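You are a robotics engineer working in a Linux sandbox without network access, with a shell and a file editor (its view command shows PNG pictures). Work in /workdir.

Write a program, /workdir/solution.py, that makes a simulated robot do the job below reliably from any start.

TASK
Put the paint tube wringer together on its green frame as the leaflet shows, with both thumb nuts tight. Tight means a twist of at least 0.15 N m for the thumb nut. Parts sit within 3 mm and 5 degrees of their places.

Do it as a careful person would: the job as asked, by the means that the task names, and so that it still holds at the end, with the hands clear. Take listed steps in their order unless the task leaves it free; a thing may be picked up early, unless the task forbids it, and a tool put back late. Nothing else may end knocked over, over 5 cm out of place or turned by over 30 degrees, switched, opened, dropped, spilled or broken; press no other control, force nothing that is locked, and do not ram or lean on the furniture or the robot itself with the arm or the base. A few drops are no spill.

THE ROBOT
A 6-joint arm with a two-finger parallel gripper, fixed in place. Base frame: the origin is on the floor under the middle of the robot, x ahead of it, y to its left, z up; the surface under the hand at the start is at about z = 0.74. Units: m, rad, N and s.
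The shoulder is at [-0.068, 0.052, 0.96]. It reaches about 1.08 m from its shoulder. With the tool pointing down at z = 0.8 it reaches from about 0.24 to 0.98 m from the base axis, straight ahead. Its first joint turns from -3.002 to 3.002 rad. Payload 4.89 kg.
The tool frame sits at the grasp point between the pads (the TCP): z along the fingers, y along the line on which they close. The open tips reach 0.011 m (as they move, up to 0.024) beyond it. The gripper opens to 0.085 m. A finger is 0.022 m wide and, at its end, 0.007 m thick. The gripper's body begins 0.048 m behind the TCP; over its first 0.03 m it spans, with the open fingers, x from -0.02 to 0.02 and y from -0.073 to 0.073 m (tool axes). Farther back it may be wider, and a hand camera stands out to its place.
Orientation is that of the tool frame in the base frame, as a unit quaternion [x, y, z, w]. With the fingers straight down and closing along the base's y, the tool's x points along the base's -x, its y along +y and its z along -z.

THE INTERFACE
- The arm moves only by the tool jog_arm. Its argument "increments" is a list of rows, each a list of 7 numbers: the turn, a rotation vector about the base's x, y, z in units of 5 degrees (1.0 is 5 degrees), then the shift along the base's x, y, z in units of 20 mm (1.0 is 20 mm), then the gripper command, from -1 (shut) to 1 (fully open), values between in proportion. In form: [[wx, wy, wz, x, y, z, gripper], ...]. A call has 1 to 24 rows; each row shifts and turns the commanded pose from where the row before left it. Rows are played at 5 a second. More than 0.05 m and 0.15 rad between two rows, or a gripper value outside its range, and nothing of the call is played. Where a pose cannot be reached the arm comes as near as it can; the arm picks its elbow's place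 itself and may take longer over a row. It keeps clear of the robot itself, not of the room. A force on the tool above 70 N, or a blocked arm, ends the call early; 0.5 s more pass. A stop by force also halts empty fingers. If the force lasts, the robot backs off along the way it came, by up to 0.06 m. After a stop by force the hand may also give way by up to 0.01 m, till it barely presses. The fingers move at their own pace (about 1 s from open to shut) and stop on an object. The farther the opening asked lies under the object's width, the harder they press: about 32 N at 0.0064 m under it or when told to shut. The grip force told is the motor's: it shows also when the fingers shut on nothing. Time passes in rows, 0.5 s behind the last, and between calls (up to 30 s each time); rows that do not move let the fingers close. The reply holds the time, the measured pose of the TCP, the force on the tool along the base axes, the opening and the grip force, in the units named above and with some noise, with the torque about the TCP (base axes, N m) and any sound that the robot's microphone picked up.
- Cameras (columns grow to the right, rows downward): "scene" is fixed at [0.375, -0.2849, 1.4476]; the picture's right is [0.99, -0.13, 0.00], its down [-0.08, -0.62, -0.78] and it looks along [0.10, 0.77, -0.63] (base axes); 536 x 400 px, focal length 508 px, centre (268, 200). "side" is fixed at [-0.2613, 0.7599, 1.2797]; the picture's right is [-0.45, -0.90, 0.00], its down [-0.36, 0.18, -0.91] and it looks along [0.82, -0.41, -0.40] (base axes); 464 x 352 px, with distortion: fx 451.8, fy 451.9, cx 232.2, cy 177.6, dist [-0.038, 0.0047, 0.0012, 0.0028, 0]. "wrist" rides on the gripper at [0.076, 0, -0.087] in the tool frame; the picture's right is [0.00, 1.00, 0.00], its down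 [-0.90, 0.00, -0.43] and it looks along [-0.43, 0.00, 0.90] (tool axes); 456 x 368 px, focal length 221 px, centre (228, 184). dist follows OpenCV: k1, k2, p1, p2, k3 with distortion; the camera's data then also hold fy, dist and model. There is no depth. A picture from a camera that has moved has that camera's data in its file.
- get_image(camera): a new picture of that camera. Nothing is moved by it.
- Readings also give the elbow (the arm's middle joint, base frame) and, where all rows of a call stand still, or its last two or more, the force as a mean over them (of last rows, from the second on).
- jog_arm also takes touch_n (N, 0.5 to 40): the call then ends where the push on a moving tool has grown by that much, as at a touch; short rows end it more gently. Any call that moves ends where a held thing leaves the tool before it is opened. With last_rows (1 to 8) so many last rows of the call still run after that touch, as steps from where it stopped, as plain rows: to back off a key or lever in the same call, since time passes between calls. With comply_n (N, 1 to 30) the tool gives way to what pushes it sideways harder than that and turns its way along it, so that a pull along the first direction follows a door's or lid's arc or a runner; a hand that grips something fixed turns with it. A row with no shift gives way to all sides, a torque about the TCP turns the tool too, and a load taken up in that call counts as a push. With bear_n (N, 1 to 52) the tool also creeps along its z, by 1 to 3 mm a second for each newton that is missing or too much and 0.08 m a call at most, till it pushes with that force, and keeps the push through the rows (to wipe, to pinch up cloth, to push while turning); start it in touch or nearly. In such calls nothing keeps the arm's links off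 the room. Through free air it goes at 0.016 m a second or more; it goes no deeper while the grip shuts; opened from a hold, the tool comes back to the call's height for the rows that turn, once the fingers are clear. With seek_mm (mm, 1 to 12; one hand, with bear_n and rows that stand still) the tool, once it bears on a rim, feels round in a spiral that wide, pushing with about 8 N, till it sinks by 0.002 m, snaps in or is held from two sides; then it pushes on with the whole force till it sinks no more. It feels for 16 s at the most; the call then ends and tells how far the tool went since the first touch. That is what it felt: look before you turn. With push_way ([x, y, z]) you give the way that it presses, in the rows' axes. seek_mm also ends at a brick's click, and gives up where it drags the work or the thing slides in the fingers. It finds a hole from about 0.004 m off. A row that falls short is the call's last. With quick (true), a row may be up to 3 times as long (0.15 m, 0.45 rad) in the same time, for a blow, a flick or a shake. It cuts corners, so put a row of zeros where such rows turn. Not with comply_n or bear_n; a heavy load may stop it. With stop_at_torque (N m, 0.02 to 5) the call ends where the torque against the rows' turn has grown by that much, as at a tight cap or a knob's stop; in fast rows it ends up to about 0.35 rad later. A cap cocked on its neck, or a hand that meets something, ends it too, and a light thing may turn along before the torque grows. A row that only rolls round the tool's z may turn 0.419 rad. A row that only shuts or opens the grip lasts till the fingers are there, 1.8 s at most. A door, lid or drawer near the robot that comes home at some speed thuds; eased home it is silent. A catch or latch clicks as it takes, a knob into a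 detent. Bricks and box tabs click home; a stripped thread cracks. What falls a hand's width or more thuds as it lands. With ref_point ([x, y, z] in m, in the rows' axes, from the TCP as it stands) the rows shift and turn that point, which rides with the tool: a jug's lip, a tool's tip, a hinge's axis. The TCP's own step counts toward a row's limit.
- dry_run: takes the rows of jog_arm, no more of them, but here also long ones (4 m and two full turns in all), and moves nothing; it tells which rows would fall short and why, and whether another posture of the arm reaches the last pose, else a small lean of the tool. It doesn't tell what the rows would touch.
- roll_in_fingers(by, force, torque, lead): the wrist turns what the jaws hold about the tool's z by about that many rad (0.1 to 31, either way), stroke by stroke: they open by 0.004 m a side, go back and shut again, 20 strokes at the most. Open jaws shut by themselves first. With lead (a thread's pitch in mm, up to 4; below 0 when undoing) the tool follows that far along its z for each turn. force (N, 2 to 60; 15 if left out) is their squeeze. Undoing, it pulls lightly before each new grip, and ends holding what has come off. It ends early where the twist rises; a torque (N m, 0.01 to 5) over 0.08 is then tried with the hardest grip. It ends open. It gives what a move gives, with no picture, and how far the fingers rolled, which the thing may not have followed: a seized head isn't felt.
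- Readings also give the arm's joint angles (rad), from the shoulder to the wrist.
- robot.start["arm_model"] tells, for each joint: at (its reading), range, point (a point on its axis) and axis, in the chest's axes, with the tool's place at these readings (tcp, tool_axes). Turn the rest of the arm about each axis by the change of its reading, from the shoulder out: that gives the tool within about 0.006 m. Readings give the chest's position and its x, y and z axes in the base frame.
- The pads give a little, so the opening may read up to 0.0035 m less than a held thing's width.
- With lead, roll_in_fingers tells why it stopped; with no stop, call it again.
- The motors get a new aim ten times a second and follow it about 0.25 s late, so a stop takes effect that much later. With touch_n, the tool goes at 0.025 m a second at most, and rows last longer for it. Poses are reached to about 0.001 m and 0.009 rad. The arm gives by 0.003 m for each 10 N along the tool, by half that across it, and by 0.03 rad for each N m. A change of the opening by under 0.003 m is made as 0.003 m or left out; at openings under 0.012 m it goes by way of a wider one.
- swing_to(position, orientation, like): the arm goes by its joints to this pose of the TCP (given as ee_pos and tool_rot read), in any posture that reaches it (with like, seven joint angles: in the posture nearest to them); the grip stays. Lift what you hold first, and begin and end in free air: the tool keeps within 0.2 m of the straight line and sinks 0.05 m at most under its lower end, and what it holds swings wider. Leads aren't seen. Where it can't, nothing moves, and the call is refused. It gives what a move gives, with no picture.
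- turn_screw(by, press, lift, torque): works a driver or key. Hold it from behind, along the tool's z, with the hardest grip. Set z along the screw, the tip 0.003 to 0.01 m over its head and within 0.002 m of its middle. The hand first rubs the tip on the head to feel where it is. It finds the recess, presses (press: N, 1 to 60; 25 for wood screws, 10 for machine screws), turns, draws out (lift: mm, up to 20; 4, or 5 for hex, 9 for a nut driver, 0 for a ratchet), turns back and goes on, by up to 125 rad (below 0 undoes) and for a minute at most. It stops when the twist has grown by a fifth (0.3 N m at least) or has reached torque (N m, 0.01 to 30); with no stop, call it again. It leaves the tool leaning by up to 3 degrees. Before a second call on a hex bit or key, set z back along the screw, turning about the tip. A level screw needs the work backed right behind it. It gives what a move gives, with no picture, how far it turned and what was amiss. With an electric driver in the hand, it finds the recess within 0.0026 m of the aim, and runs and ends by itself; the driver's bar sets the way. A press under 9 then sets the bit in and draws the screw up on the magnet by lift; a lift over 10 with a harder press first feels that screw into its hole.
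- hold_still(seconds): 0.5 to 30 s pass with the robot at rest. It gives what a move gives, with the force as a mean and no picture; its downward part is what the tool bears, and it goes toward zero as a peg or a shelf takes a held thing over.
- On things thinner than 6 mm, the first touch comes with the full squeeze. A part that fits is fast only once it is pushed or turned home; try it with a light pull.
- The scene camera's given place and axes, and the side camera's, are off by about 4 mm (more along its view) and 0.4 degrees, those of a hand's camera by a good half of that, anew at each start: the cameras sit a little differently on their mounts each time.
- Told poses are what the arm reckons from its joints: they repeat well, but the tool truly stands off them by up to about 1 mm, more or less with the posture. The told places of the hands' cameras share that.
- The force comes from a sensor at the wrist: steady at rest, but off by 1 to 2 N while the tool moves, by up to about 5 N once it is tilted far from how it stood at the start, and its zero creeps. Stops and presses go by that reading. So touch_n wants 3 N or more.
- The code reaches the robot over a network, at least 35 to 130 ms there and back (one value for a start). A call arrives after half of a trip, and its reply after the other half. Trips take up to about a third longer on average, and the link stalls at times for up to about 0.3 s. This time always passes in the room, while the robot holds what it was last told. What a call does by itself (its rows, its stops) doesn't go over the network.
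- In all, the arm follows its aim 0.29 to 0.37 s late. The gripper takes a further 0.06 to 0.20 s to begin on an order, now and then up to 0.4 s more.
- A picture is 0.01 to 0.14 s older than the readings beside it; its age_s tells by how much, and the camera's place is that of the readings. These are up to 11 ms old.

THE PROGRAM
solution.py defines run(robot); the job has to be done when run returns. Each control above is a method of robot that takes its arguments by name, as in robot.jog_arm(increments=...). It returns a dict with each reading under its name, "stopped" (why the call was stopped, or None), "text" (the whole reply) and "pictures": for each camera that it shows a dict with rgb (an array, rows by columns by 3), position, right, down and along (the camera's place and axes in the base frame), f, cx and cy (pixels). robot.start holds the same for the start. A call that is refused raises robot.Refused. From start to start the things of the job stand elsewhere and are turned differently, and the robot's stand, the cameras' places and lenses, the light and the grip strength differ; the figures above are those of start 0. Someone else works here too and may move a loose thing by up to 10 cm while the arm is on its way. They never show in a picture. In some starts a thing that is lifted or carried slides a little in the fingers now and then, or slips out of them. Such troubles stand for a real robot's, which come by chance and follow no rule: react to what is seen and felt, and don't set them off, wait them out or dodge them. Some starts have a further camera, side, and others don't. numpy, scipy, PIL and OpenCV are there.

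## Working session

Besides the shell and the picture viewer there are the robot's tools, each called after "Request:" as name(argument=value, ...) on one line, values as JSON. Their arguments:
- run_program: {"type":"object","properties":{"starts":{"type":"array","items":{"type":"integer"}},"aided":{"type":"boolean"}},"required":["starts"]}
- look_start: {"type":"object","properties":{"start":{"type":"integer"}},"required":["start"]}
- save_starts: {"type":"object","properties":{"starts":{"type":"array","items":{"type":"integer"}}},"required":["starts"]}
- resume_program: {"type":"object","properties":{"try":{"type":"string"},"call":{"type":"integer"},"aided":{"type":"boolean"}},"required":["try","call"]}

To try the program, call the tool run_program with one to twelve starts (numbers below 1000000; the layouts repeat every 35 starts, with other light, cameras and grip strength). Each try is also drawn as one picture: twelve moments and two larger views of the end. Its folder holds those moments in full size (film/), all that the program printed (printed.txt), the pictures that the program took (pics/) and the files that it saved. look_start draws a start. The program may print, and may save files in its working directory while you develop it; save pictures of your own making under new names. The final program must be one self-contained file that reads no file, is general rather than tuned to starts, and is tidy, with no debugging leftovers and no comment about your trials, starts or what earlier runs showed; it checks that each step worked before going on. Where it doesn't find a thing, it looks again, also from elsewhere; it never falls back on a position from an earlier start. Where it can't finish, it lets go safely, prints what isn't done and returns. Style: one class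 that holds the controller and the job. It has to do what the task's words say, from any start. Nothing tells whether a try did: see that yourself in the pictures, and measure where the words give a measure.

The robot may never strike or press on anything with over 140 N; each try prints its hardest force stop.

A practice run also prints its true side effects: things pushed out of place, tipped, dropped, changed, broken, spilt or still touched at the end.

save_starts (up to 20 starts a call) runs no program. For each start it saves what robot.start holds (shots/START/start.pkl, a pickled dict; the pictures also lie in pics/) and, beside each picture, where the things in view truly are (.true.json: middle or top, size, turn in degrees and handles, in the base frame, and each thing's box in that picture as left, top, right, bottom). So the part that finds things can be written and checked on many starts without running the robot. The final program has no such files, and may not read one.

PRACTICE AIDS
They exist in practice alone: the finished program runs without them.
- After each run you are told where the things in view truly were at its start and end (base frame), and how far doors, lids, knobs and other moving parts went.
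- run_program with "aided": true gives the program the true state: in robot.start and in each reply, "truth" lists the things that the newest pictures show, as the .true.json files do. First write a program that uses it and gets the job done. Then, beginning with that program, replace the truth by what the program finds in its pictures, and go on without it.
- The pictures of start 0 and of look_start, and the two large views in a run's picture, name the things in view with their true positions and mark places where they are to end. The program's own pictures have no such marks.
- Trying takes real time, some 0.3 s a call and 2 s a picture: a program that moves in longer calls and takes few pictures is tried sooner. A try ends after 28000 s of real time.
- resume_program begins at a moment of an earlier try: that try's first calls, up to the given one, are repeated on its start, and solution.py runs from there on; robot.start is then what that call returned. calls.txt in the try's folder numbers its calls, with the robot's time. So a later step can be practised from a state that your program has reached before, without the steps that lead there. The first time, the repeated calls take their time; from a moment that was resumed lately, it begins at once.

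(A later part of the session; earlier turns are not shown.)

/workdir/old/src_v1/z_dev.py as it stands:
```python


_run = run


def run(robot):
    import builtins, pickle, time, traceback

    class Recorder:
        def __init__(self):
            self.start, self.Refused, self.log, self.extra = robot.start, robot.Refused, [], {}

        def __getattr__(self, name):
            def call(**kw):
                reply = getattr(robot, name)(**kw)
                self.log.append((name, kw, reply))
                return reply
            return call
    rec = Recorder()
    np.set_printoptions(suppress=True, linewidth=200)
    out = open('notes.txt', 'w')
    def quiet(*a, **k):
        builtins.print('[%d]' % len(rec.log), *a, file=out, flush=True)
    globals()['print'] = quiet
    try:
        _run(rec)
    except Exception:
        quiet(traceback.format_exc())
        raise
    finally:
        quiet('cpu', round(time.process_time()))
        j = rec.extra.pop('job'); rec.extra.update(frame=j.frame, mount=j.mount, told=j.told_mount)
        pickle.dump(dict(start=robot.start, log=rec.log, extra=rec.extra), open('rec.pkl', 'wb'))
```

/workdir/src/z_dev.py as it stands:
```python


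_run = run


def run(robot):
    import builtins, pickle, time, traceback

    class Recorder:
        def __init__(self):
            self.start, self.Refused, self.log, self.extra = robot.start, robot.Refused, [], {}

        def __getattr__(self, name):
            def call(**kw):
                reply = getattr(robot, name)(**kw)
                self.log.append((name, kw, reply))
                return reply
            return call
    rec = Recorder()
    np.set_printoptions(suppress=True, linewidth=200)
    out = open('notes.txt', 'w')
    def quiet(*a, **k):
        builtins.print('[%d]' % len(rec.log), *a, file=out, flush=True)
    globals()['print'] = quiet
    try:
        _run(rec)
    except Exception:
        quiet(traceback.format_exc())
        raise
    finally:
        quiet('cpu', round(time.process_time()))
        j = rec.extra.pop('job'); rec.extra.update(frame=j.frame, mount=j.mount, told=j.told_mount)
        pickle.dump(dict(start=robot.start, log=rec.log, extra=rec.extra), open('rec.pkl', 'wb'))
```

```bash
        return short

    def insert(self, seat):
        """Lowers the held part on to its seat; tells whether it got there."""
        part, kind = self.held, self.held.kind
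        tool = self.seating(kind, part.grip, seat)
        if tool is None:
            return False
        above = self.pulled_in(moved(tool, UP * (0.128 - underside(kind.shape, seat))))
        if not self.bring(above):
            return False
        for nudge in (0, 1, -1):
            tool = self.line_up(moved(seat, (nudge * MM, 0, 0)))
            if not self.holding() or not part.ready:
                break
            short = self.press(tool)
            print("insert", kind.name, nudge, "short", round(short / MM, 1), np.round((tool - self.tool)[:2, 3] / MM, 1), self.reply["wrist_force"], self.reply["wrist_torque"])  #dbg
            if self.holding() and short > kind.give and kind.spin != 0:
                self.follow([], rest=6, bear_n=8, seek_mm=4)
                print("seek", self.reply["stopped"], self.reply.get("the tool went since the first touch"))  #dbg
                short = self.press(tool)
                print("insert", kind.name, "sought", "short", round(short / MM, 1), np.round((tool - self.tool)[:2, 3] / MM, 1), self.reply["wrist_force"], self.reply["wrist_torque"])  #dbg
            if not self.holding() or short < kind.give:
                return self.held is not None
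            self.go(moved(self.tool, UP * (kind.entry + 6 * MM - short)))
            if not self.holding():
                break
        if self.held:
            self.go(above)
        return False

    def height_over(self, part, seat):
        """How high a picture shows the part over its seat; None if it doesn't show it well."""
        view, things = self.look(), self.obstacles(but=part)
        fits = [refine([view], part.kind.shape, moved(self.frame @ seat, UP * rise * MM), (0.5, 0.5, 2, 0, 0, 1),
                       others=things, reaches=(2, 1.5, 1.2)) for rise in (0, 3, 6)]
        best = fits[np.argmax(np.array([fit.share for fit in fits]) * (1.15, 1, 1))]
        print("height", part.kind.name, np.round([fit.share for fit in fits], 2), np.round([(fit.pose[2, 3] - self.table - seat[2, 3]) / MM for fit in fits], 1))  #dbg
        return best.pose[2, 3] - self.table - seat[2, 3] if best.share > 0.3 else None

    def sits(self, part, seat):
        own = inverse(self.frame @ seat) @ part.pose
        lowest = -NUT_TRAVEL if part.kind is NUTS else 0.0
        return (np.hypot(*own[:2, 3]) < 2.8 * MM and lowest - 2 * MM < own[2, 3] < 2 * MM
                and skew(part.kind, own, pose()) < (4 if not part.free else 9) * DEG)

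    def tighten(self, nut, seat):
        """Spins a nut down its stud till the twist is reached; tells whether it is tight on the plate."""
        width = NUTS.spans[0][1]
        grip = inverse(backed(pose(UP * NUTS.tips, FINGERS_DOWN), tip_reach(width)))
        tool = self.seating(NUTS, grip, moved(seat, UP * min(0.0, nut.pose[2, 3] - self.table - seat[2, 3])))
        if tool is None:
            raise RuntimeError("the stud is out of reach")
        self.opening = width + 13 * MM
        self.travel(self.pulled_in(moved(tool, UP * 0.035)))
        self.settle(moved(tool, UP * 0.02))
        self.feel((tool - self.tool)[:3, 3], 6)
        tight = False
        for _ in range(4 if apart(self.tool, tool) < 2.5 * MM else 0):
            self.note(self.robot.roll_in_fingers(by=31, lead=1.0, torque=NUT_TORQUE))
            print("roll", self.reply.get("fingers rolled"), self.reply.get("strokes"), round((tool[2, 3] - self.tool[2, 3]) / MM, 1), self.reply["stopped"])  #dbg
            if self.reply["stopped"]:
                tight = "rose to the torque" in self.reply["stopped"]
                break
        self.go(self.pulled_in(backed(self.tool, 0.04)))
        home = moved(seat, -UP * NUT_TRAVEL)
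        nut.pose = self.frame @ home
        return tight and (self.height_over(nut, home) or 0.0) < 2.5 * MM

    def fit(self, kind, seat):
        """Brings a part of this kind on to the seat, by as many regrips as it needs."""
        parts = [part for part in self.parts if part.kind is kind and part.state != "fitted"]
        part = min(parts or [self.add_part(kind, self.frame, "lost")], key=lambda part: apart(part.pose, self.frame @ seat))
        failed, misses = [], 0
        for _ in range(24):
            if part.state in ("lost", "doubtful"):
                self.find(part, seat)
            if self.sits(part, seat):
                if kind is not NUTS or self.tighten(part, seat):
                    part.state = "fitted"
                    return
                part.state = "doubtful"
                continue
            grip = self.aim(part, seat, failed) if misses < 3 else None
            if grip is None:
                if part.state == "measured":
                    self.drag(part)
                    misses = 0
                part.state = "doubtful"
            elif not self.take(part, grip):
                failed.append(grip.tool)
                misses += part.state != "lost"
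            elif part.ready and self.insert(seat):
                self.let_go(9 * MM, kind.entry + 0.03)
                part.pose, part.free = self.frame @ seat, False
                if (self.height_over(part, seat) or 0.0) < 2.5 * MM:
                    part.state = "measured"
            elif self.holding():
                self.set_down(seat)
        raise RuntimeError(f"the {kind.name} wouldn't go on to its seat")

    def assemble(self):
        self.finds = []  #dbg
        self.find_frame()
        self.survey(self.calibrate() + self.tour(SURVEYS[0]))
        while self.to_do:
            self.fit(*self.to_do[0])
            self.to_do.pop(0)

    def give_up(self, trouble):
        """Lets go of what the hand holds, as low as it can, and tells what isn't done."""
        print(f"Not done, as {trouble}:", ", ".join(kind.name for kind, _ in self.to_do))
        if self.holding():
            try:
                self.set_down(self.to_do[0][1])
            except RuntimeError:
                self.feel(-UP * (self.tool[2, 3] - self.table), 4, step=4 * MM)
                self.let_go(9 * MM, HOVER)

    def withdraw(self):
        self.go(self.pulled_in(moved(self.tool, UP * max(0.0, self.table + 0.25 - self.tool[2, 3]))))


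def run(robot):
    job = Wringer(robot)
    robot.extra["job"] = job  #dbg
    try:
        job.assemble()
    except (RuntimeError, robot.Refused) as trouble:
        job.give_up(trouble)
    job.withdraw()
E
python3 - <<'E'
p='/workdir/src/a_geom.py'; s=open(p).read()
s=s.replace('''turn([np.pi / 2, 0, 0]) @ FINGERS_DOWN
''','''turn([np.pi / 2, 0, 0]) @ FINGERS_DOWN
SWINGS = np.array(turns_about(1, range(0, 360, 5)))[:, :3, :3]
''')
open(p,'w').write(s)
E
sh build.sh && cat dev/det.py
```

```text
from data import *
import time
cv2.setNumThreads(1)
class R: pass
for run in (RUNS[int(sys.argv[1])::int(sys.argv[2])] if sys.argv[1].isdigit() and len(sys.argv[1])<3 else sys.argv[1:]):
    r,V,T=views(run); ro=R(); ro.start=r['start']; j=Wringer(ro); j.frame=r['extra']['frame']; j.table=j.frame[2,3]; j.finds=[]
    t0=time.time(); j.find_fixtures(V); j.find_parts(V); o=[]
    for m,p in j.fixtures[2:]:
        name='leaflet' if m is LEAFLET else 'roller rest'; c=carry(p,(0,0.0895 if m is LEAFLET else 0,0))
        t=min((t for t in T if t['name']==name),key=lambda t:np.linalg.norm(t['centre'][:2]-c[:2]))
        o.append('%s %s %d'%(name[:2],np.int32(((t['centre']-c)@p[:3,:3])[:2]/MM),(bearing(p[:,0])/DEG-t['yaw']+90)%180-90))
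    good=[]
    for t in T:
        if t['name'] not in SH: continue
        P=true_pose(t); c=[p for p in j.loose if p.kind.name==t['name']]
        if not c: o.append('MISSING '+t['name']); continue
        p=min(c,key=lambda p:apart(p.pose,P)); per=360 if 'drive' in t['name'] else 180
        dy=0 if 'nut' in t['name'] else (bearing(p.pose[:,0])/DEG-t['yaw']+per/2)%per-per/2
        bad=apart(p.pose,P)>0.003 or abs(dy)>3
        o.append('%s%s %.2f'%(t['name'][:2]+t['name'][-1],' BAD %s %.0f'%(np.round((p.pose-P)[:3,3]/MM,1),dy) if bad else '',p.score))
    rej=[f for f in j.finds if all(f is not p for p in j.loose)]
    conf=[(p.score-f.score,f.kind.name) for f in rej for p in j.loose if apart(f.pose,p.pose)<0.014 and f.kind is not p.kind]
    fal=[(round(f.score,2),f.kind.name[:7]) for f in rej if all(apart(f.pose,p.pose)>0.014 for p in j.loose)]
    print(run[9:],'%.0fs'%(time.time()-t0),'|'.join(o),'margin %.2f'%min(conf)[0],'false',max(fal,default=None),flush=True)
```

```bash
cd /workdir && cat build.sh && wc -l src/* && cat src/a_geom.py
```

```text
cd /workdir
cat src/a_geom.py src/b_view.py src/c_ctrl.py src/d_job.py > dev/lib.py
cat dev/lib.py src/z_dev.py > solution.py
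python3 -c "import solution"
  386 src/a_geom.py
  342 src/b_view.py
  255 src/c_ctrl.py
  462 src/d_job.py
   33 src/z_dev.py
 1478 total
"""Assembles the paint tube wringer on its frame, guided by the hand camera and by touch."""

from itertools import product
from types import SimpleNamespace

import cv2
import numpy as np
from scipy.ndimage import gaussian_filter
from scipy.spatial import ConvexHull
from scipy.spatial.transform import Rotation

MM = 0.001
DEG = np.pi / 180
TABLE_HEIGHT = 0.74
UP = np.array([0.0, 0.0, 1.0])
FINGERS_DOWN = np.diag([-1.0, 1.0, -1.0])
FULL_OPENING = 85 * MM
LEANS = (-56 * DEG, 36 * DEG)


# Poses are 4 x 4 matrices.

def pose(position=(0, 0, 0), rotation=None):
    matrix = np.eye(4)
    matrix[:3, 3] = position
    if rotation is not None:
        matrix[:3, :3] = rotation
    return matrix


def turn(vector):
    return Rotation.from_rotvec(np.array(vector, float)).as_matrix()


def turn_vector(rotation):
    return Rotation.from_matrix(rotation).as_rotvec()


def inverse(matrix):
    return pose(-matrix[:3, 3] @ matrix[:3, :3], matrix[:3, :3].T)


def moved(matrix, shift, vector=(0, 0, 0)):
    """The pose shifted, and turned about its own origin, in the outer axes."""
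    return pose(matrix[:3, 3] + shift, turn(vector) @ matrix[:3, :3])


def carry(matrix, points):
    return np.asarray(points, float) @ matrix[:3, :3].T + matrix[:3, 3]


def unit(vectors):
    return vectors / np.maximum(np.linalg.norm(vectors, axis=-1, keepdims=True), 1e-12)


def apart(first, second):
    return np.linalg.norm(first[:3, 3] - second[:3, 3])


def turned_apart(first, second):
    return np.linalg.norm(turn_vector(first[:3, :3] @ second[:3, :3].T))


def tilt(tool):
    return np.arccos(np.clip(-tool[2, 2], -1, 1))


def backed(tool, distance):
    return tool @ pose((0, 0, -distance))


def bearing(vector):
    return np.arctan2(vector[1], vector[0])


def wrapped(angle):
    return (angle + np.pi) % (2 * np.pi) - np.pi


def swing(start, end):
    """The shortest rotation vector that takes one direction to another."""
    normal = np.cross(start, end)
    return unit(normal) * np.arctan2(np.linalg.norm(normal), start @ end)


def hand_axes(heading, lean=0.0):
    """Fingers down, leaning towards the heading; the camera trails and looks that way too."""
    return turn(UP * heading) @ turn([0, -lean, 0]) @ FINGERS_DOWN


def grid(*axes):
    return np.stack(np.meshgrid(*axes, indexing="ij"), axis=-1)


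# A shape has lines (edges to look for), tubes (round walls), convex solids and a rough colour.

def shape(lines=(), hulls=(), tubes=(), spacing=1.5, tone="any"):
    """Builds a shape in metres from line ends, corner clouds and (start, end, radius) in mm."""
    points, tangents = [np.zeros((0, 3))], [np.zeros((0, 3))]
    for start, end in np.array(lines, float).reshape(-1, 2, 3):
        points.append(dotted(start, end, spacing))
        tangents.append(np.tile(unit(end - start), (len(points[-1]), 1)))
    corners = [np.array(hull, float) * MM for hull in hulls]
    return SimpleNamespace(
        points=np.vstack(points) * MM, tangents=np.vstack(tangents), corners=corners,
        solids=[np.unique(ConvexHull(c).equations.round(7), axis=0) for c in corners],
        tubes=[(np.array(a) * MM, np.array(b) * MM, radius * MM) for a, b, radius in tubes],
        radius=np.linalg.norm(np.vstack(corners), axis=1).max(), spacing=spacing * MM, tone=tone)


def dotted(start, end, spacing):
    count = max(1, round(np.linalg.norm(end - start) / spacing))
    return start + np.outer((np.arange(count) + 0.5) / count, end - start)


def layer(outline, level, axis=2):
    return np.insert(np.array(outline, float), axis, level, axis=1)


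def rim(outline, level, axis=2):
    corners = layer(outline, level, axis)
    return list(zip(corners, np.roll(corners, -1, axis=0)))


def prism(outline, low, high, axis=2):
    return np.vstack([layer(outline, low, axis), layer(outline, high, axis)])


def prism_lines(outline, low, high, axis=2):
    sides = zip(layer(outline, low, axis), layer(outline, high, axis))
    return rim(outline, low, axis) + rim(outline, high, axis) + list(sides)


def oblong(x0, x1, y0, y1):
    return [(x0, y0), (x1, y0), (x1, y1), (x0, y1)]


def ring(radius, centre=(0, 0), count=32):
    angles = np.arange(count) * 2 * np.pi / count
    return np.c_[np.cos(angles), np.sin(angles)] * radius + centre


def frame_shape():
    """The frame: x runs along the rollers towards the knob, y away from the label."""
    base, stop = oblong(-61.7, 61.7, -44.7, 44.7), oblong(-55.8, -52.5, -19.9, 19.9)
    cheek = [(8.5, 12), (35.9, 12), (27.9, 92), (10.4, 92), (8.5, 89.2)]
    upright = cheek[1:] + [(8.5, 33.8), (-8.5, 33.8)] + [(-y, z) for y, z in cheek[:0:-1]]
    lines = prism_lines(base, 0, 12) + prism_lines(stop, 12, 46.8)
    hulls, tubes = [prism(base, 0, 12), prism(stop, 12, 46.8)], []
    for side in (-1, 1):
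        inner, outer, stud = side * 39.15, side * 50.85, (side * 45, side * 18)
        guide = [(inner, 12), (side * 35.3, 12), (side * 35.3, 41.7), (inner, 47.8)]
        tab = oblong(side * 61.7, side * 81.9, -11.8, 11.8)
        lines += prism_lines(upright, inner, outer, 0) + prism_lines(tab, 0, 7.4)
        lines += rim(ring(4.3, (side * 72, 0), 16), 9.8) + rim(ring(2.9, stud, 12), 113.3)
        hulls += [prism(oblong(inner, outer, -9, 9), 12, 33.8), prism(tab, 0, 7.4),
                  prism(ring(2.9, stud, 8), 92, 113.5)]
        tubes.append(((*stud, 92), (*stud, 112), 2.9))
        for half in (-1, 1):
            lines += prism_lines(guide, half * 8.5, half * 22.2, 1)
            hulls += [prism([(half * y, z) for y, z in cheek], inner, outer, 0),
                      prism(guide, half * 8.5, half * 22.2, 1)]
    return shape(lines, hulls, tubes, 2.0, "green")


def turned_shape(sections, axis, tone, lines=(), spacing=2.0):
    """A round part from its sections (start, end, radius) along one axis."""
    lines, hulls, tubes = list(lines), [], []
    for start, end, radius in sections:
        circle = ring(radius, count=int(8 + 2 * radius))
        lines += rim(circle, start, axis) + rim(circle, end, axis)
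        hulls.append(prism(circle, start, end, axis))
        tubes.append((np.eye(3)[axis] * start, np.eye(3)[axis] * end, radius))
    return shape(lines, hulls, tubes, spacing, tone)


def slider_shape(height, tone):
    """An H-shaped block: its flanges face along x and straddle an upright."""
    half = [(9.2, -11.9), (9.2, 11.9), (6.7, 11.9), (6.7, 7.6), (-6.7, 7.6), (-6.7, 11.9)]
    boxes = oblong(-9.2, -6.7, -11.9, 11.9), oblong(6.7, 9.2, -11.9, 11.9), oblong(-9, 9, -7.6, 7.6)
    return shape(prism_lines(half + [(-x, -y) for x, y in half], -height / 2, height / 2),
                 [prism(box, -height / 2, height / 2) for box in boxes], spacing=1.0, tone=tone)


def plate_shape():
    outline = oblong(-57.7, 57.7, -27.7, 27.7)
    holes = [line for side, level in product((-1, 1), (-5, 4.8))
             for line in rim(ring(3.7, (side * 45, side * 18), 24), level)]
    return shape(prism_lines(outline, -5, 4.8) + holes, [prism(outline, -5, 4.8)], spacing=2.0, tone="green")


def rest_shape():
    """The wooden roller rest: a board with two notched rails."""
    board = oblong(-55, 55, -60, 60)
    hulls, lines = [prism(board, 0, 6)], prism_lines(board, 0, 6)
    rail = [(-60, 6), (60, 6), (60, 26), (43, 26), (43, 16), (25, 16), (25, 26)]
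    for side in (-1, 1):
        hulls.append(prism(oblong(side * 39, side * 49, -60, 60), 6, 26))
        lines += prism_lines(rail + [(-y, z) for y, z in rail[:1:-1]], side * 39, side * 49, 0)
    return shape(lines, hulls, spacing=3.0, tone="wood")


FRAME, ROLLER_REST = frame_shape(), rest_shape()
LEAFLET = shape(hulls=[prism([(-7, 0), (186, 0), (128, 266)], -212, 212, 0)])
LEAFLET_FOOT = shape(hulls=[prism(oblong(-210, 210, -7, 7), 0, 1)])
TABLE_TOP = shape(hulls=[prism(oblong(-900, 900, -900, 900), -100, 0)])
BENCH_END = shape(hulls=[prism(oblong(450, 600, -600, 600), 0, 500)])
KNOB = turned_shape([(71.5, 84.5, 20.5)], 0, "red")
ROLLER_SECTIONS = [(-33.8, 33.8, 13.3), (-50.4, -33.8, 7.9), (33.8, 50.4, 7.9)]
DRIVE_ROLLER = turned_shape(ROLLER_SECTIONS + [(50.4, 71.5, 5), (71.5, 84.5, 20.5)], 0, "grey")
UPPER_ROLLER = turned_shape(ROLLER_SECTIONS, 0, "grey")
SPACER, BLOCK, PLATE = slider_shape(12, "yellow"), slider_shape(14, "grey"), plate_shape()
NUT = turned_shape([(-2.5, 7.8, 12.8), (-8, -2.5, 8)], 2, "yellow",
                   rim(ring(3, count=16), 7.8) + rim(ring(3, count=16), -8), spacing=1.5)


def tip_reach(opening):
    """How far the finger tips stand beyond the tool's centre at an opening."""
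    return np.sqrt((57.5 * MM) ** 2 - (opening / 2 - 5.7 * MM) ** 2) - 33 * MM


def finger_shape(opening):
    """The pads and the linkage behind them, in the tool's axes."""
    gap, tip = opening / 2 / MM, tip_reach(opening) / MM
    pad = [(gap, tip + 0.3), (gap + 7.5, tip + 0.3), (gap + 7.5, tip - 38), (gap, tip - 38)]
    back = [(gap + 7, tip - 15), (gap + 15, tip - 22), (gap + 16, tip - 38), (gap + 7, tip - 38)]
    link = [(gap, tip - 38), (gap + 30, tip - 40), (74, -80), (6, -80)]
    hulls = [prism(oblong(-30, 33, -45, 45), -100, -61.5)]
    for side in (-1, 1):
        for outline, half in ((pad, 11.3), (back, 9), (link, 21)):
            hulls.append(prism([(side * y, z) for y, z in outline], -half, half, 0))
    return shape(hulls=hulls)


def tip_corners(opening):
    return np.array(list(product((-11 * MM, 11 * MM), (-opening / 2 - 7 * MM, opening / 2 + 7 * MM),
                                 [tip_reach(opening)])))


def hand_balls(opening):
    """Balls (x, y, z, radius) that fill the fingers, the hand, its camera and the wrist."""
    gap, tip = opening / 2 / MM, tip_reach(opening) / MM
    balls = [(x, gap + 3.5, tip - depth, 3.5) for x in (-8, 0, 8) for depth in (3, 9, 16, 24, 32)]
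    for x in (-1, 1):
        balls += [(4 * x, gap + 8, tip - 25, 6), (4 * x, gap + 11, tip - 35, 8)]
        for share in (0, 0.33, 0.67, 1):
            balls += [(14 * x, gap + 7.5 + share * (5.7 - gap), (tip - 44.5) * (1 - share) - 77.5 * share, 6),
                      (6 * x, gap + 25 + share * (36 - gap), (tip - 51) * (1 - share) - 78 * share, 10)]
    balls += [(0, 30, -80, 22)]
    balls += [(x, -y, z, radius) for x, y, z, radius in balls]
    balls += [(0, 0, -82, 24), (0, 0, -110, 42), (82, 0, -100, 27), (58, 0, -128, 20)]
    balls += [(0, 0, -z, 55) for z in (145, 190, 235, 280)]
    return np.array(balls) * MM


def distance_to(model, points):
    """A lower bound of the distance from each point to a shape; below zero inside."""
    return np.min([(points @ planes[:, :3].T + planes[:, 3]).max(axis=1) for planes in model.solids], axis=0)


def gap_to(things, points, limit):
    """The distance from each point to the nearest of the things, up to a limit."""
    gaps = np.full(len(points), float(limit))
    for model, placing in things:
        near = np.linalg.norm(points - placing[:3, 3], axis=1) < model.radius + limit
        if near.any():
            gaps[near] = np.minimum(gaps[near], distance_to(model, carry(inverse(placing), points[near])))
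    return gaps


def first_hit(starts, rays, model):
    """How many of its own lengths each ray runs till it enters the shape; infinite if it misses."""
    result = np.full(len(rays), np.inf)
    for planes in model.solids:
        height = starts @ planes[:, :3].T + planes[:, 3] + 0.15 * MM
        rate = rays @ planes[:, :3].T
        cut = -height / np.where(np.abs(rate) < 1e-9, 1e-9, rate)
        enter = np.where(rate <= -1e-9, cut, 0).max(axis=1, initial=0)
        leave = np.where(rate > -1e-9, cut, np.inf).min(axis=1, initial=np.inf)
        result = np.where(enter < leave, np.minimum(result, enter), result)
    return result


def hidden(points, eye, things):
    """Tells for each point whether one of the things lies between it and the eye."""
    result = np.zeros(len(points), bool)
    for model, placing in things:
        own = carry(inverse(placing), points[~result])
        result[~result] = first_hit(own, carry(inverse(placing), eye) - own, model) < 1
    return result


def underside(model, placing):
    return carry(placing, np.vstack(model.corners))[:, 2].min()


def outline_points(model, eye):
    """Points and tangents of the edges and round walls of a shape, as seen from the eye."""
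    points, tangents = [model.points], [model.tangents]
    for start, end, radius in model.tubes:
        axis = unit(end - start)
        out = (eye - start) - axis * ((eye - start) @ axis)
        cosine = radius / max(np.linalg.norm(out), 1e-9)
        for side in (-1, 1) if cosine < 0.9 else ():
            across = side * np.sqrt(1 - cosine ** 2) * np.cross(axis, unit(out))
            points.append(dotted(start, end, model.spacing) + radius * (cosine * unit(out) + across))
            tangents.append(np.tile(axis, (len(points[-1]), 1)))
    return np.vstack(points), np.vstack(tangents)


# The kinds of parts

def turns_about(axis, degrees):
    return [pose(rotation=turn(np.eye(3)[axis] * angle * DEG)) for angle in degrees]


def make_kind(name, model, coats, seats, flips, spans, attitudes, tips, entry, give, spin=None, offsets=(0,)):
    """A kind of part; lengths are given in mm.

    coats: its colours, each with the shape that bears it. seats: its places on the frame.
    flips: the axes about which a half turn leaves it as it was. spin: its axis, if it is round.
    spans: its width along each axis on which the fingers may close; the first suits the seat.
    attitudes: the ways it lies on a table, each a turn in degrees with the number of times that
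    it must be tipped over from there; the first is upright.
    tips, offsets: the level of the finger tips on it, and their places along it.
    entry: how far over its seat it first meets the frame. give: how far short still counts as home.
    """
    spins = [pose()] if spin is None else turns_about(spin, range(0, 360, 10))
    halves = [pose()] + [turns_about(axis, [180])[0] for axis in flips]
    alike = [half @ same for half, same in product(halves, spins)]
    lying = [pose(rotation=turn(np.array(vector) * DEG)) for vector, _ in attitudes]
    return SimpleNamespace(
        name=name, shape=model, coats=coats, seats=[pose(np.array(seat) * MM) for seat in seats],
        small=model.radius < 0.03, spin=spin, spins=spins, alike=alike,
        spans=[(axis, width * MM) for axis, width in spans],
        attitudes=[moved(placing, -UP * underside(model, placing)) for placing in lying],
        downs=np.array([-(placing @ same)[2, :3] for placing, same in product(lying, alike)]),
        tippings=np.repeat([count for _, count in attitudes], len(alike)),
        tips=tips * MM, offsets=np.array(offsets) * MM, entry=entry * MM, give=give * MM)


UPRIGHT = ((0, 0, 0), 0)
SLIDER_ATTITUDES = [UPRIGHT, ((0, 90, 0), 1), ((90, 0, 0), 1)]
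DRIVE = make_kind("drive roller", DRIVE_ROLLER, {"steel": UPPER_ROLLER, "red": KNOB}, [(1, 0, 42)], (),
                  [(1, 27)], [((0, -3.9, 0), 0)], tips=-8, entry=58, give=3.5, spin=0, offsets=(6, 0, -8, 14))
UPPER = make_kind("upper roller", UPPER_ROLLER, {"steel": UPPER_ROLLER}, [(0, 0, 70)], (2,),
                  [(1, 27)], [UPRIGHT], tips=-8, entry=30, give=6, spin=0, offsets=(0, -10, 10))
SPACERS = make_kind("brass spacer", SPACER, {"brass": SPACER}, [(-45, 0, 56), (45, 0, 56)], (0, 1, 2),
                    [(0, 19), (1, 24), (2, 12)], SLIDER_ATTITUDES, tips=0, entry=42, give=7)
BLOCKS = make_kind("pressure block", BLOCK, {"black": BLOCK}, [(-45, 0, 85), (45, 0, 85)], (0, 1, 2),
                   [(0, 19), (1, 24), (2, 14)], SLIDER_ATTITUDES, tips=-0.5, entry=14, give=6)
BRIDGE = make_kind("bridge plate", PLATE, {"pale green": PLATE}, [(0, 0, 97)], (2,),
                   [(1, 56), (2, 10)], [UPRIGHT, ((0, 90, 0), 1), ((0, 180, 0), 2), ((90, 0, 0), 2)],
                   tips=-3.5, entry=22, give=5, offsets=(0, -12, 12, -24, 24))
NUTS = make_kind("thumb nut", NUT, {"brass": NUT}, [(-45, -18, 117), (45, 18, 117)], (),
                 [(1, 26), (2, 16)], [UPRIGHT, ((0, 90, 0), 1), ((0, 49, 0), 1), ((0, 180, 0), 2)],
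                 tips=-4, entry=6, give=3.8, spin=2)
LEAFLET_ORDER = (DRIVE, SPACERS, UPPER, BLOCKS, BRIDGE, NUTS)
CLOSING_ALONG = hand_axes(np.pi / 2), FINGERS_DOWN, turn([np.pi / 2, 0, 0]) @ FINGERS_DOWN
SWINGS = np.array(turns_about(1, range(0, 360, 5)))[:, :3, :3]


def levelled(kind, placing):
    """A round part's pose, turned about its axis so that its y is level."""
    if kind.spin is None:
        return placing
    axis = placing[:3, kind.spin]
    slope = np.arccos(np.clip(axis[2], -1, 1)) - (np.pi / 2 if kind.spin == 0 else 0)
    return pose(placing[:3, 3], turn(UP * bearing(axis)) @ turn([0, slope, 0]))


def skew(kind, first, second):
    """How far two poses of a part are turned apart, turns that leave it as it was aside."""
    traces = np.einsum("ij,kij->k", first[:3, :3].T @ second[:3, :3], np.array(kind.alike)[:, :3, :3])
    return np.arccos(np.clip((traces.max() - 1) / 2, -1, 1))


def laying(kind, held):
    """The best way to lay down a part that has this pose in the tool: the tippings left, and the hand's lean."""
    downs = kind.downs @ held[:3, :3].T
    leans = np.arctan2(downs[:, 0], downs[:, 2])
    possible = (np.abs(downs[:, 1]) < 0.2) & (leans > LEANS[0]) & (leans < LEANS[1])
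    best = np.where(possible, kind.tippings + np.abs(leans) / 10 + np.abs(downs[:, 1]), np.inf).argmin()
    return (kind.tippings[best], leans[best]) if possible[best] else (3, 0.0)
```

```bash
cd /workdir && cat src/b_view.py
```

```text
# A view is a picture with its camera's pose. "Things" are pairs of a shape and its pose.

ANY_AXES = Rotation.from_quat(np.random.default_rng(0).normal(size=(400, 4))).as_matrix()


def make_view(picture):
    image = picture["rgb"].astype(np.float32)
    smooth = cv2.GaussianBlur(np.sqrt(image + 8) * 20, (0, 0), 0.6)
    axes = np.array([picture["right"], picture["down"], picture["along"]]).T
    return SimpleNamespace(
        image=image, f=picture["f"], centre=np.array([picture["cx"], picture["cy"]]) - 0.5,
        camera=pose(picture["position"], Rotation.from_matrix(axes).as_matrix()),
        slopes=[cv2.Sobel(smooth, -1, *order, scale=1 / 8) for order in ((1, 0), (0, 1))],
        blind=np.zeros(image.shape[:2], bool))


def project(view, points):
    seen = carry(inverse(view.camera), points)
    return seen[..., :2] / np.maximum(seen[..., 2:], 0.005) * view.f + view.centre


def pixel_rays(view, pixels):
    flat = (np.asarray(pixels, float) - view.centre) / view.f
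    return np.concatenate([flat, np.ones_like(flat[..., :1])], axis=-1) @ view.camera[:3, :3].T


def on_level(view, pixels, level):
    """Where the rays through pixels meet a level plane."""
    rays = pixel_rays(view, pixels)
    return view.camera[:3, 3] + rays * (level - view.camera[2, 3]) / np.minimum(rays[..., 2:], -0.02)


def in_picture(view, pixels, margin=0):
    """Tells for each pixel whether it lies in the picture and clear of the hand."""
    height, width = view.blind.shape
    inside = np.all((pixels >= margin) & (pixels < (width - 1 - margin, height - 1 - margin)), axis=1)
    columns, rows = pixels[inside].round().astype(int).T
    inside[inside] = ~view.blind[rows, columns]
    return inside


def silhouette(view, things, grow=0):
    mask = np.zeros(view.blind.shape, np.uint8)
    for model, placing in things:
        for corners in model.corners:
            pixels = np.clip(project(view, carry(placing, corners)), -3000, 3000)
            cv2.fillConvexPoly(mask, cv2.convexHull((pixels * 8).round().astype(np.int32)), 1, shift=3)
    return cv2.dilate(mask, np.ones((2 * grow + 1,) * 2, np.uint8)) > 0


def visible_edges(view, model, placing, others=()):
    """The edge points of a shape that a view shows, with their pixels and pixel normals."""
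    eye = view.camera[:3, 3]
    own, tangents = outline_points(model, carry(inverse(placing), eye))
    points = carry(placing, own)
    pixels = project(view, points)
    along = project(view, carry(placing, own + 0.1 * MM * tangents)) - pixels
    keep = in_picture(view, pixels, 4)
    keep &= np.linalg.norm(along, axis=1) * np.linalg.norm(points - eye, axis=1) > 0.03 * MM * view.f
    keep[keep] = ~hidden(points[keep], eye, [(model, placing), *others])
    along = unit(along[keep])
    return points[keep], pixels[keep], np.c_[-along[:, 1], along[:, 0]]


def find_edges(view, pixels, normals, reach):
    """Looks along each normal for the likeliest colour step: its offset and its strength."""
    offsets = np.arange(-np.ceil(2 * reach) - 1, np.ceil(2 * reach) + 2) / 2
    where = (pixels[:, None] + offsets[:, None] * normals[:, None]).astype(np.float32)
    across = sum(cv2.remap(slope, where, None, cv2.INTER_CUBIC) * normals[:, k, None, None]
                 for k, slope in enumerate(view.slopes))
    strength = np.linalg.norm(across, axis=2)
    left, middle, right = strength[:, :-2], strength[:, 1:-1], strength[:, 2:]
    merit = (middle >= left) * (middle > right) * np.sqrt(middle) * np.exp(-(offsets[1:-1] / reach) ** 2)
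    best = np.arange(len(pixels)), merit.argmax(axis=1)
    fine = 0.25 * (right - left)[best] / np.maximum((2 * middle - left - right)[best], 1e-6)
    return offsets[1:-1][best[1]] + np.clip(fine, -0.25, 0.25), middle[best] * (merit[best] > 0)


def edge_equations(view, model, placing, others, reach):
    """How the edges in a view answer to steps of the shape and of the camera, and their misses."""
    points, pixels, normals = visible_edges(view, model, placing, others)
    if not len(points):
        return np.zeros((0, 12)), np.zeros(0), np.zeros(0)
    misses, strength = find_edges(view, pixels, normals, reach)
    seen = carry(inverse(view.camera), points)
    rate = np.c_[normals, -(normals * seen[:, :2]).sum(axis=1) / seen[:, 2]] * view.f / seen[:, 2:]
    outer = rate @ view.camera[:3, :3].T
    rows = np.c_[outer, np.cross(points - placing[:3, 3], outer), -rate, -np.cross(seen, rate)]
    return rows, misses, np.clip((strength - 2.5) / 8, 0, 1)


def refine(views, model, placing, play, axes=np.eye(3), others=(), reaches=(3, 2, 1.5, 1.2),
           camera_play=(0, 0)):
    """Fits a shape to the edges in the views, and with camera_play the camera's mount too.

    play is the doubt in the shape's place (3 in mm) and turn (3 in degrees) along the axes.
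    The result has the pose, the mount's change and the share of the edges that were found.
    """
    doubt = np.r_[play, np.repeat(camera_play, 3)] * np.tile(np.repeat([MM, DEG], 3), 2)
    scale = np.kron(np.diag([1, 1, 0, 0]), axes) + np.diag(np.repeat([0, 1], 6))
    scale, total, mount = scale * doubt, np.zeros(12), np.eye(4)
    for reach in reaches:
        shifted = [SimpleNamespace(**{**vars(view), "camera": view.camera @ mount}) for view in views]
        rows, misses, trust = map(np.concatenate, zip(
            *(edge_equations(view, model, placing, others, reach) for view in shifted)))
        rows, step = rows @ scale, np.zeros(12)
        for softness in (1.0, 0.6, 0.4, 0.3, 0.3):
            weights = trust / (1 + ((misses - rows @ step) / (softness * reach)) ** 2) ** 2
            step = np.linalg.solve((rows.T * weights) @ rows + np.eye(12), (rows.T * weights) @ misses - total)
        total, change = total + step, scale @ step
        placing, mount = moved(placing, change[:3], change[3:6]), mount @ pose(change[6:9], turn(change[9:]))
    found = trust * (np.abs(misses - rows @ step) < 0.7)
    return SimpleNamespace(pose=placing, mount=mount, share=found.sum() / max(len(found), 20), count=len(found))


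def ramp(values, low, high):
    return np.clip((values - low) / (high - low), 0, 1)


def table_tones(tones, usable):
    """The table's tones around each pixel; they carry the light's and the camera's cast."""
    brown = usable & (np.abs(tones[..., 0] - 0.25) < 0.19) & (tones[..., 1] > 0.05)
    typical = np.float32(np.median(tones[brown], axis=0) if brown.sum() > 2000 else (0.19, 0.22, 4.8))
    weights = np.float32(usable & np.all(np.abs(tones - typical) < (0.08, 0.07, 0.8), axis=2))[..., None]
    sums = np.dstack([(tones - typical) * weights, weights])
    for _ in range(2):
        sums = cv2.blur(sums, (61, 61))
    return typical + sums[..., :3] / (sums[..., 3:] + 0.05)


def colour_maps(view):
    """How well each pixel suits each material, from 0 to 1."""
    if not hasattr(view, "colours"):
        image = cv2.GaussianBlur(view.image, (0, 0), 0.7)
        red, green, blue = np.log(image + 6).transpose(2, 0, 1)
        tones = np.dstack([red - green, green - blue, green])
        warm, yellow, light = (tones - table_tones(tones, ~view.blind)).transpose(2, 0, 1)
        plain = ramp(warm, -0.36, -0.28) * ramp(warm, 0.25, 0.15)
        grey = plain * ramp(warm, -0.04, -0.09) * ramp(yellow, -0.04, -0.1)
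        dark = plain * ramp(yellow, 0.3, 0.15)
        glare = ramp(image[..., :2].min(axis=2), 232, 248)
        view.colours = {
            "table": ramp(np.hypot(warm, yellow), 0.1, 0.06) * ramp(light, -0.9, -0.6),
            "green": ramp(red - green, 0.0, -0.2) * ramp(green - blue, -0.08, 0.0),
            "pale green": ramp(warm, -0.24, -0.32) * ramp(yellow - warm, 0.03, 0.1),
            "brass": np.maximum(ramp(yellow, 0.22, 0.38) * ramp(warm, -0.36, -0.28) * ramp(warm, 0.7, 0.5), glare),
            "black": np.maximum(dark * ramp(light, -0.6, -0.9), grey * ramp(light, 0.6, 0.3)),
            "steel": np.maximum(dark * ramp(light, -0.6, -0.9), grey),
            "red": ramp(warm, 0.4, 0.7) * ramp(yellow, 0.3, 0.1),
            "wood": ramp(yellow, 0.03, 0.08) * ramp(yellow, 0.5, 0.38) * ramp(warm, -0.12, -0.06),
            "paper": grey * ramp(light, -0.2, 0.1)}
    return view.colours


def blobs(mask, least):
    """The pixels (column, row) of each patch of the mask that has at least so many."""
    count, labels, stats, _ = cv2.connectedComponentsWithStats(mask.astype(np.uint8))
    return [np.argwhere(labels == k)[:, ::-1] for k in range(1, count) if stats[k, cv2.CC_STAT_AREA] >= least]


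def patch_area(view, pixels, level):
    """The area that a patch of pixels shows to the camera, if it lies at this level."""
    seen = carry(inverse(view.camera), on_level(view, pixels.mean(axis=0), level))
    return len(pixels) * (seen[2] / view.f) ** 2 * seen[2] / np.linalg.norm(seen)


def clues(view, colours, things=(), tone=None):
    """The view with three layers: how each pixel suits the colours, whether that tells anything
    (it doesn't on the hand or on known things of that tone), and how high it meets a known thing."""
    level, alike = np.zeros(view.blind.shape, np.float32), np.zeros(view.blind.shape, np.uint8)
    eye = view.camera[:3, 3]
    for model, placing in things:
        rows, columns = np.nonzero(silhouette(view, [(model, placing)]))
        rays = pixel_rays(view, np.c_[columns, rows])
        runs = first_hit(carry(inverse(placing), eye), rays @ placing[:3, :3], model)
        heights = eye[2] + runs * np.minimum(rays[:, 2], -0.02)
        nearer = heights > level[rows, columns]
        level[rows[nearer], columns[nearer]] = heights[nearer]
        alike[rows[nearer], columns[nearer]] = model.tone in (tone, "any")
    suits = np.max([colour_maps(view)[colour] for colour in colours], axis=0)
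    telling = ~view.blind & (cv2.dilate(alike, np.ones((5, 5), np.uint8)) == 0)
    layers = np.float32(np.dstack([suits, telling, cv2.dilate(level, np.ones((3, 3), np.uint8))]))
    return SimpleNamespace(**{**vars(view), "layers": layers})


def evidence(view, points, level):
    """For a table of points: the colour's evidence and its weight, which is zero where a known
    thing rises above the level."""
    suits, weight, cover = cv2.split(cv2.remap(view.layers, np.float32(project(view, points)), None, cv2.INTER_LINEAR))
    weight = weight * (cover < level + 2 * MM)
    return np.array([suits * weight, weight])


def search(views, model, placings, shifts):
    """Tries poses that share one place at each of the shifts; gives (score, pose), best first.

    The score tells how much more the shape's inside suits the colour than its surroundings do.
    """
    place, cell = placings[0][:3, 3], max(MM, model.radius / 36)
    half, reach = int(1.1 * model.radius / cell) + 4, int(1.1 * np.linalg.norm(shifts, axis=1).max() / cell) + 1
    size, totals = 2 * (half + reach) + 1, 0
    for view in views:
        eye = view.camera[:3, 3]
        near = SimpleNamespace(camera=moved(view.camera, 0, swing(view.camera[:3, 2], unit(place - eye))),
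                               f=np.linalg.norm(place - eye) / cell, centre=half + reach, blind=np.zeros((size, size)))
        suits, weight = evidence(view, eye + pixel_rays(near, grid(range(size), range(size))[..., ::-1]), place[2])
        columns, rows = (project(near, place + shifts) - half).round().clip(0, 2 * reach).astype(int).T
        scores = np.zeros((len(placings), len(shifts)))
        for score, placing in zip(scores, placings):
            inside = np.float32(silhouette(near, [(model, placing)])[reach:-reach, reach:-reach])
            for sign, mask in ((1, inside), (-1, cv2.dilate(inside, np.ones((7, 7), np.uint8)) - inside)):
                seen = np.maximum(cv2.matchTemplate(weight, mask, cv2.TM_CCORR), 0.3 * mask.sum() + 1)
                score += sign * (cv2.matchTemplate(suits, mask, cv2.TM_CCORR) / seen)[rows, columns]
        totals = totals + scores / len(views)
    results = [(scores.max(), moved(placing, shifts[scores.argmax()])) for scores, placing in zip(totals, placings)]
    return sorted(results, key=lambda result: -result[0])


def shifts_within(across, upright, count=10):
    steps = np.linspace(-1, 1, 2 * count + 1)
    return grid(across * steps, across * steps, upright * steps[::2] if upright else [0.0]).reshape(-1, 3)


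def exposure(view, model, placing, things):
    """The share of a shape that is in the picture and not behind the hand or the things."""
    points = carry(placing, model.points[::4]) + UP * 2 * MM
    shown = in_picture(view, project(view, points), 4)
    shown[shown] = ~hidden(points[shown], view.camera[:3, 3], things)
    return shown.mean()


def fit_part(views, kind, guesses, things, span, free=False, tries=3):
    """Fits a part within span of guesses that share one place: its pose and how sure that is.

    Unless it is free, the part keeps its height and turns only about the upright.
    """
    model, best = kind.shape, SimpleNamespace(kind=kind, pose=guesses[0], score=0.0, free=free)
    worth = np.array([exposure(view, model, guesses[0], things) ** 2 / apart(view.camera, guesses[0]) for view in views])
    views = [views[k] for k in np.argsort(-worth)[:4] if worth[k] > 0.25 * worth.max()]
    axes, play = (np.eye(3), (3, 3, 3, 6, 6, 6)) if free else ([UP], (3, 3, 0.3, 0, 0, 6))
    starts, near = [], max(3 * MM, model.radius / 10)
    for score, start in search(views, model, guesses, shifts_within(span, free * span)) if views else ():
        if score > 0.05 and len(starts) < tries and all(skew(kind, start, other) > 18 * DEG for other in starts):
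            starts.append(start)
    for start in starts:
        for step in (8, 4) if kind.small else (8, 4, 4, 2):
            turned = [moved(start, 0, sign * step * DEG * axis) for sign, axis in product((-1, 1), axes)]
            start = search(views, model, [start] + turned, shifts_within(near, free * near, 6))[0][1]
        fit = refine(views, model, start, play, others=things, reaches=(3, 3, 2, 1.5, 1.2))
        shade = search(views, model, [fit.pose], np.zeros((1, 3)))[0][0]
        whole = max(exposure(view, model, fit.pose, things) for view in views)
        score = fit.share * np.sqrt(max(0.0, shade)) * ramp(whole, 0.1, 0.7)
        if score > best.score:
            best.pose, best.score = levelled(kind, fit.pose), score
            best.share, best.shade = fit.share, shade  #dbg
    return best


def all_yaws(kind, placing):
    """The pose turned about the upright in steps, till the part looks as it did."""
    placings = [placing]
    for yaw in range(12, 360, 12):
        turned = moved(placing, 0, UP * yaw * DEG)
        if skew(kind, turned, placing) < 6 * DEG:
            break
        placings.append(turned)
    return placings


def recognise(views, kind, place, table, things):
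    """The best account of a part near a place: lying on the table in one of its ways, or any way at all."""
    span = 0.4 * kind.shape.radius + 4 * MM
    lying = [moved(attitude, (*place[:2], table)) for attitude in kind.attitudes]
    fits = [fit_part(views, kind, all_yaws(kind, placing), things, span)
            for placing in lying if abs(placing[2, 3] - place[2]) < kind.shape.radius]
    fits.append(fit_part(views, kind, [pose(place, axes) for axes in ANY_AXES], things, span, free=True, tries=6))
    fits[-1].score *= 0.87
    print("   fits", kind.name, [round(fit.score, 2) for fit in fits])  #dbg
    return max(fits, key=lambda fit: fit.score)


def likely_places(views, kind, middle, span, things, count):
    """Where the views agree on a part's colour, within span of a pose on the table; the likeliest first."""
    cell = 5 * MM
    across = np.arange(-span, span, cell)
    own = grid(across, across, np.arange(6 * MM, 0.135, cell))
    cells = carry(middle, own).reshape(len(across), -1, 3)
    suits, weight = sum(evidence(view, cells, cells[..., 2]) for view in views)
    supports = [thing for thing in things if thing[0].tone != "any"]
    gaps = np.minimum(gap_to(supports, cells.reshape(-1, 3), 0.04), own[..., 2].ravel()).reshape(weight.shape)
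    filled = (suits / (weight + 0.5)) ** 3 * ramp(gaps, 0.035, 0.012) * (gaps > 0)
    blur = 0.3 * kind.shape.radius / cell
    scores, cells = gaussian_filter(filled.reshape(own.shape[:3]), (blur, blur, 0.8)).ravel(), cells.reshape(-1, 3)
    places = []
    while len(places) < count and scores.max() > 0.015:
        places.append(cells[scores.argmax()])
        print("   place", kind.name, np.round(places[-1] - middle[:3, 3], 3), round(scores.max(), 3))  #dbg
        scores[np.linalg.norm(cells - places[-1], axis=1) < kind.shape.radius + 0.012] = 0
    return places


# A chart is a map of the work area round the frame, seen from above.

CELL = 2 * MM
CHART = grid(np.arange(-0.48, 0.43, CELL), np.arange(-0.42, 0.27, CELL), [0.0])[:, :, 0].swapaxes(0, 1)


def chart(views, frame, colour, height, things):
    """The mean of a colour over the views at a height above the table; steep, near views count most."""
    points, sums = carry(frame, CHART + UP * height), 0
    for view in views:
        rays = view.camera[:3, 3] - points
        nearness = 0.3 * rays[..., 2] / (rays ** 2).sum(axis=2)
        sums = sums + evidence(clues(view, [colour], things), points, points[..., 2]) * nearness ** 3
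    return np.float32(sums[0] / (sums[1] + 0.01))


def footprint(model, yaw, size):
    """A filter that weighs a shape's footprint against the band around it."""
    inside = np.zeros((2 * size + 1,) * 2, np.uint8)
    for corners in model.corners:
        cells = (corners @ turn(UP * yaw).T)[:, :2] / CELL + size
        cv2.fillConvexPoly(inside, cv2.convexHull(cells.round().astype(np.int32)), 1)
    around = cv2.dilate(inside, np.ones((9, 9), np.uint8)) - inside
    return np.float32(inside / inside.sum() - around / around.sum())


def chart_peaks(views, frame, coats, height, yaws, things, count=1):
    """The poses on the table at which the charts best show all coats of a thing at a height."""
    charts = {colour: chart(views, frame, colour, height, things) for colour in coats}
    size = int(max(model.radius for model in coats.values()) / CELL) + 6
    scores = np.array([np.min([cv2.filter2D(charts[colour], -1, footprint(model, yaw * DEG, size))
                               for colour, model in coats.items()], axis=0) for yaw in yaws])
    best, peaks = scores.max(axis=0), []
    while len(peaks) < count and best.max() > 0.12:
        row, column = np.unravel_index(best.argmax(), best.shape)
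        yaw = yaws[scores[:, row, column].argmax()]
        peaks.append(frame @ pose(CHART[row, column], turn(UP * yaw * DEG)))
        cv2.circle(best, (int(column), int(row)), size - 3, 0, -1)
    return peaks
```

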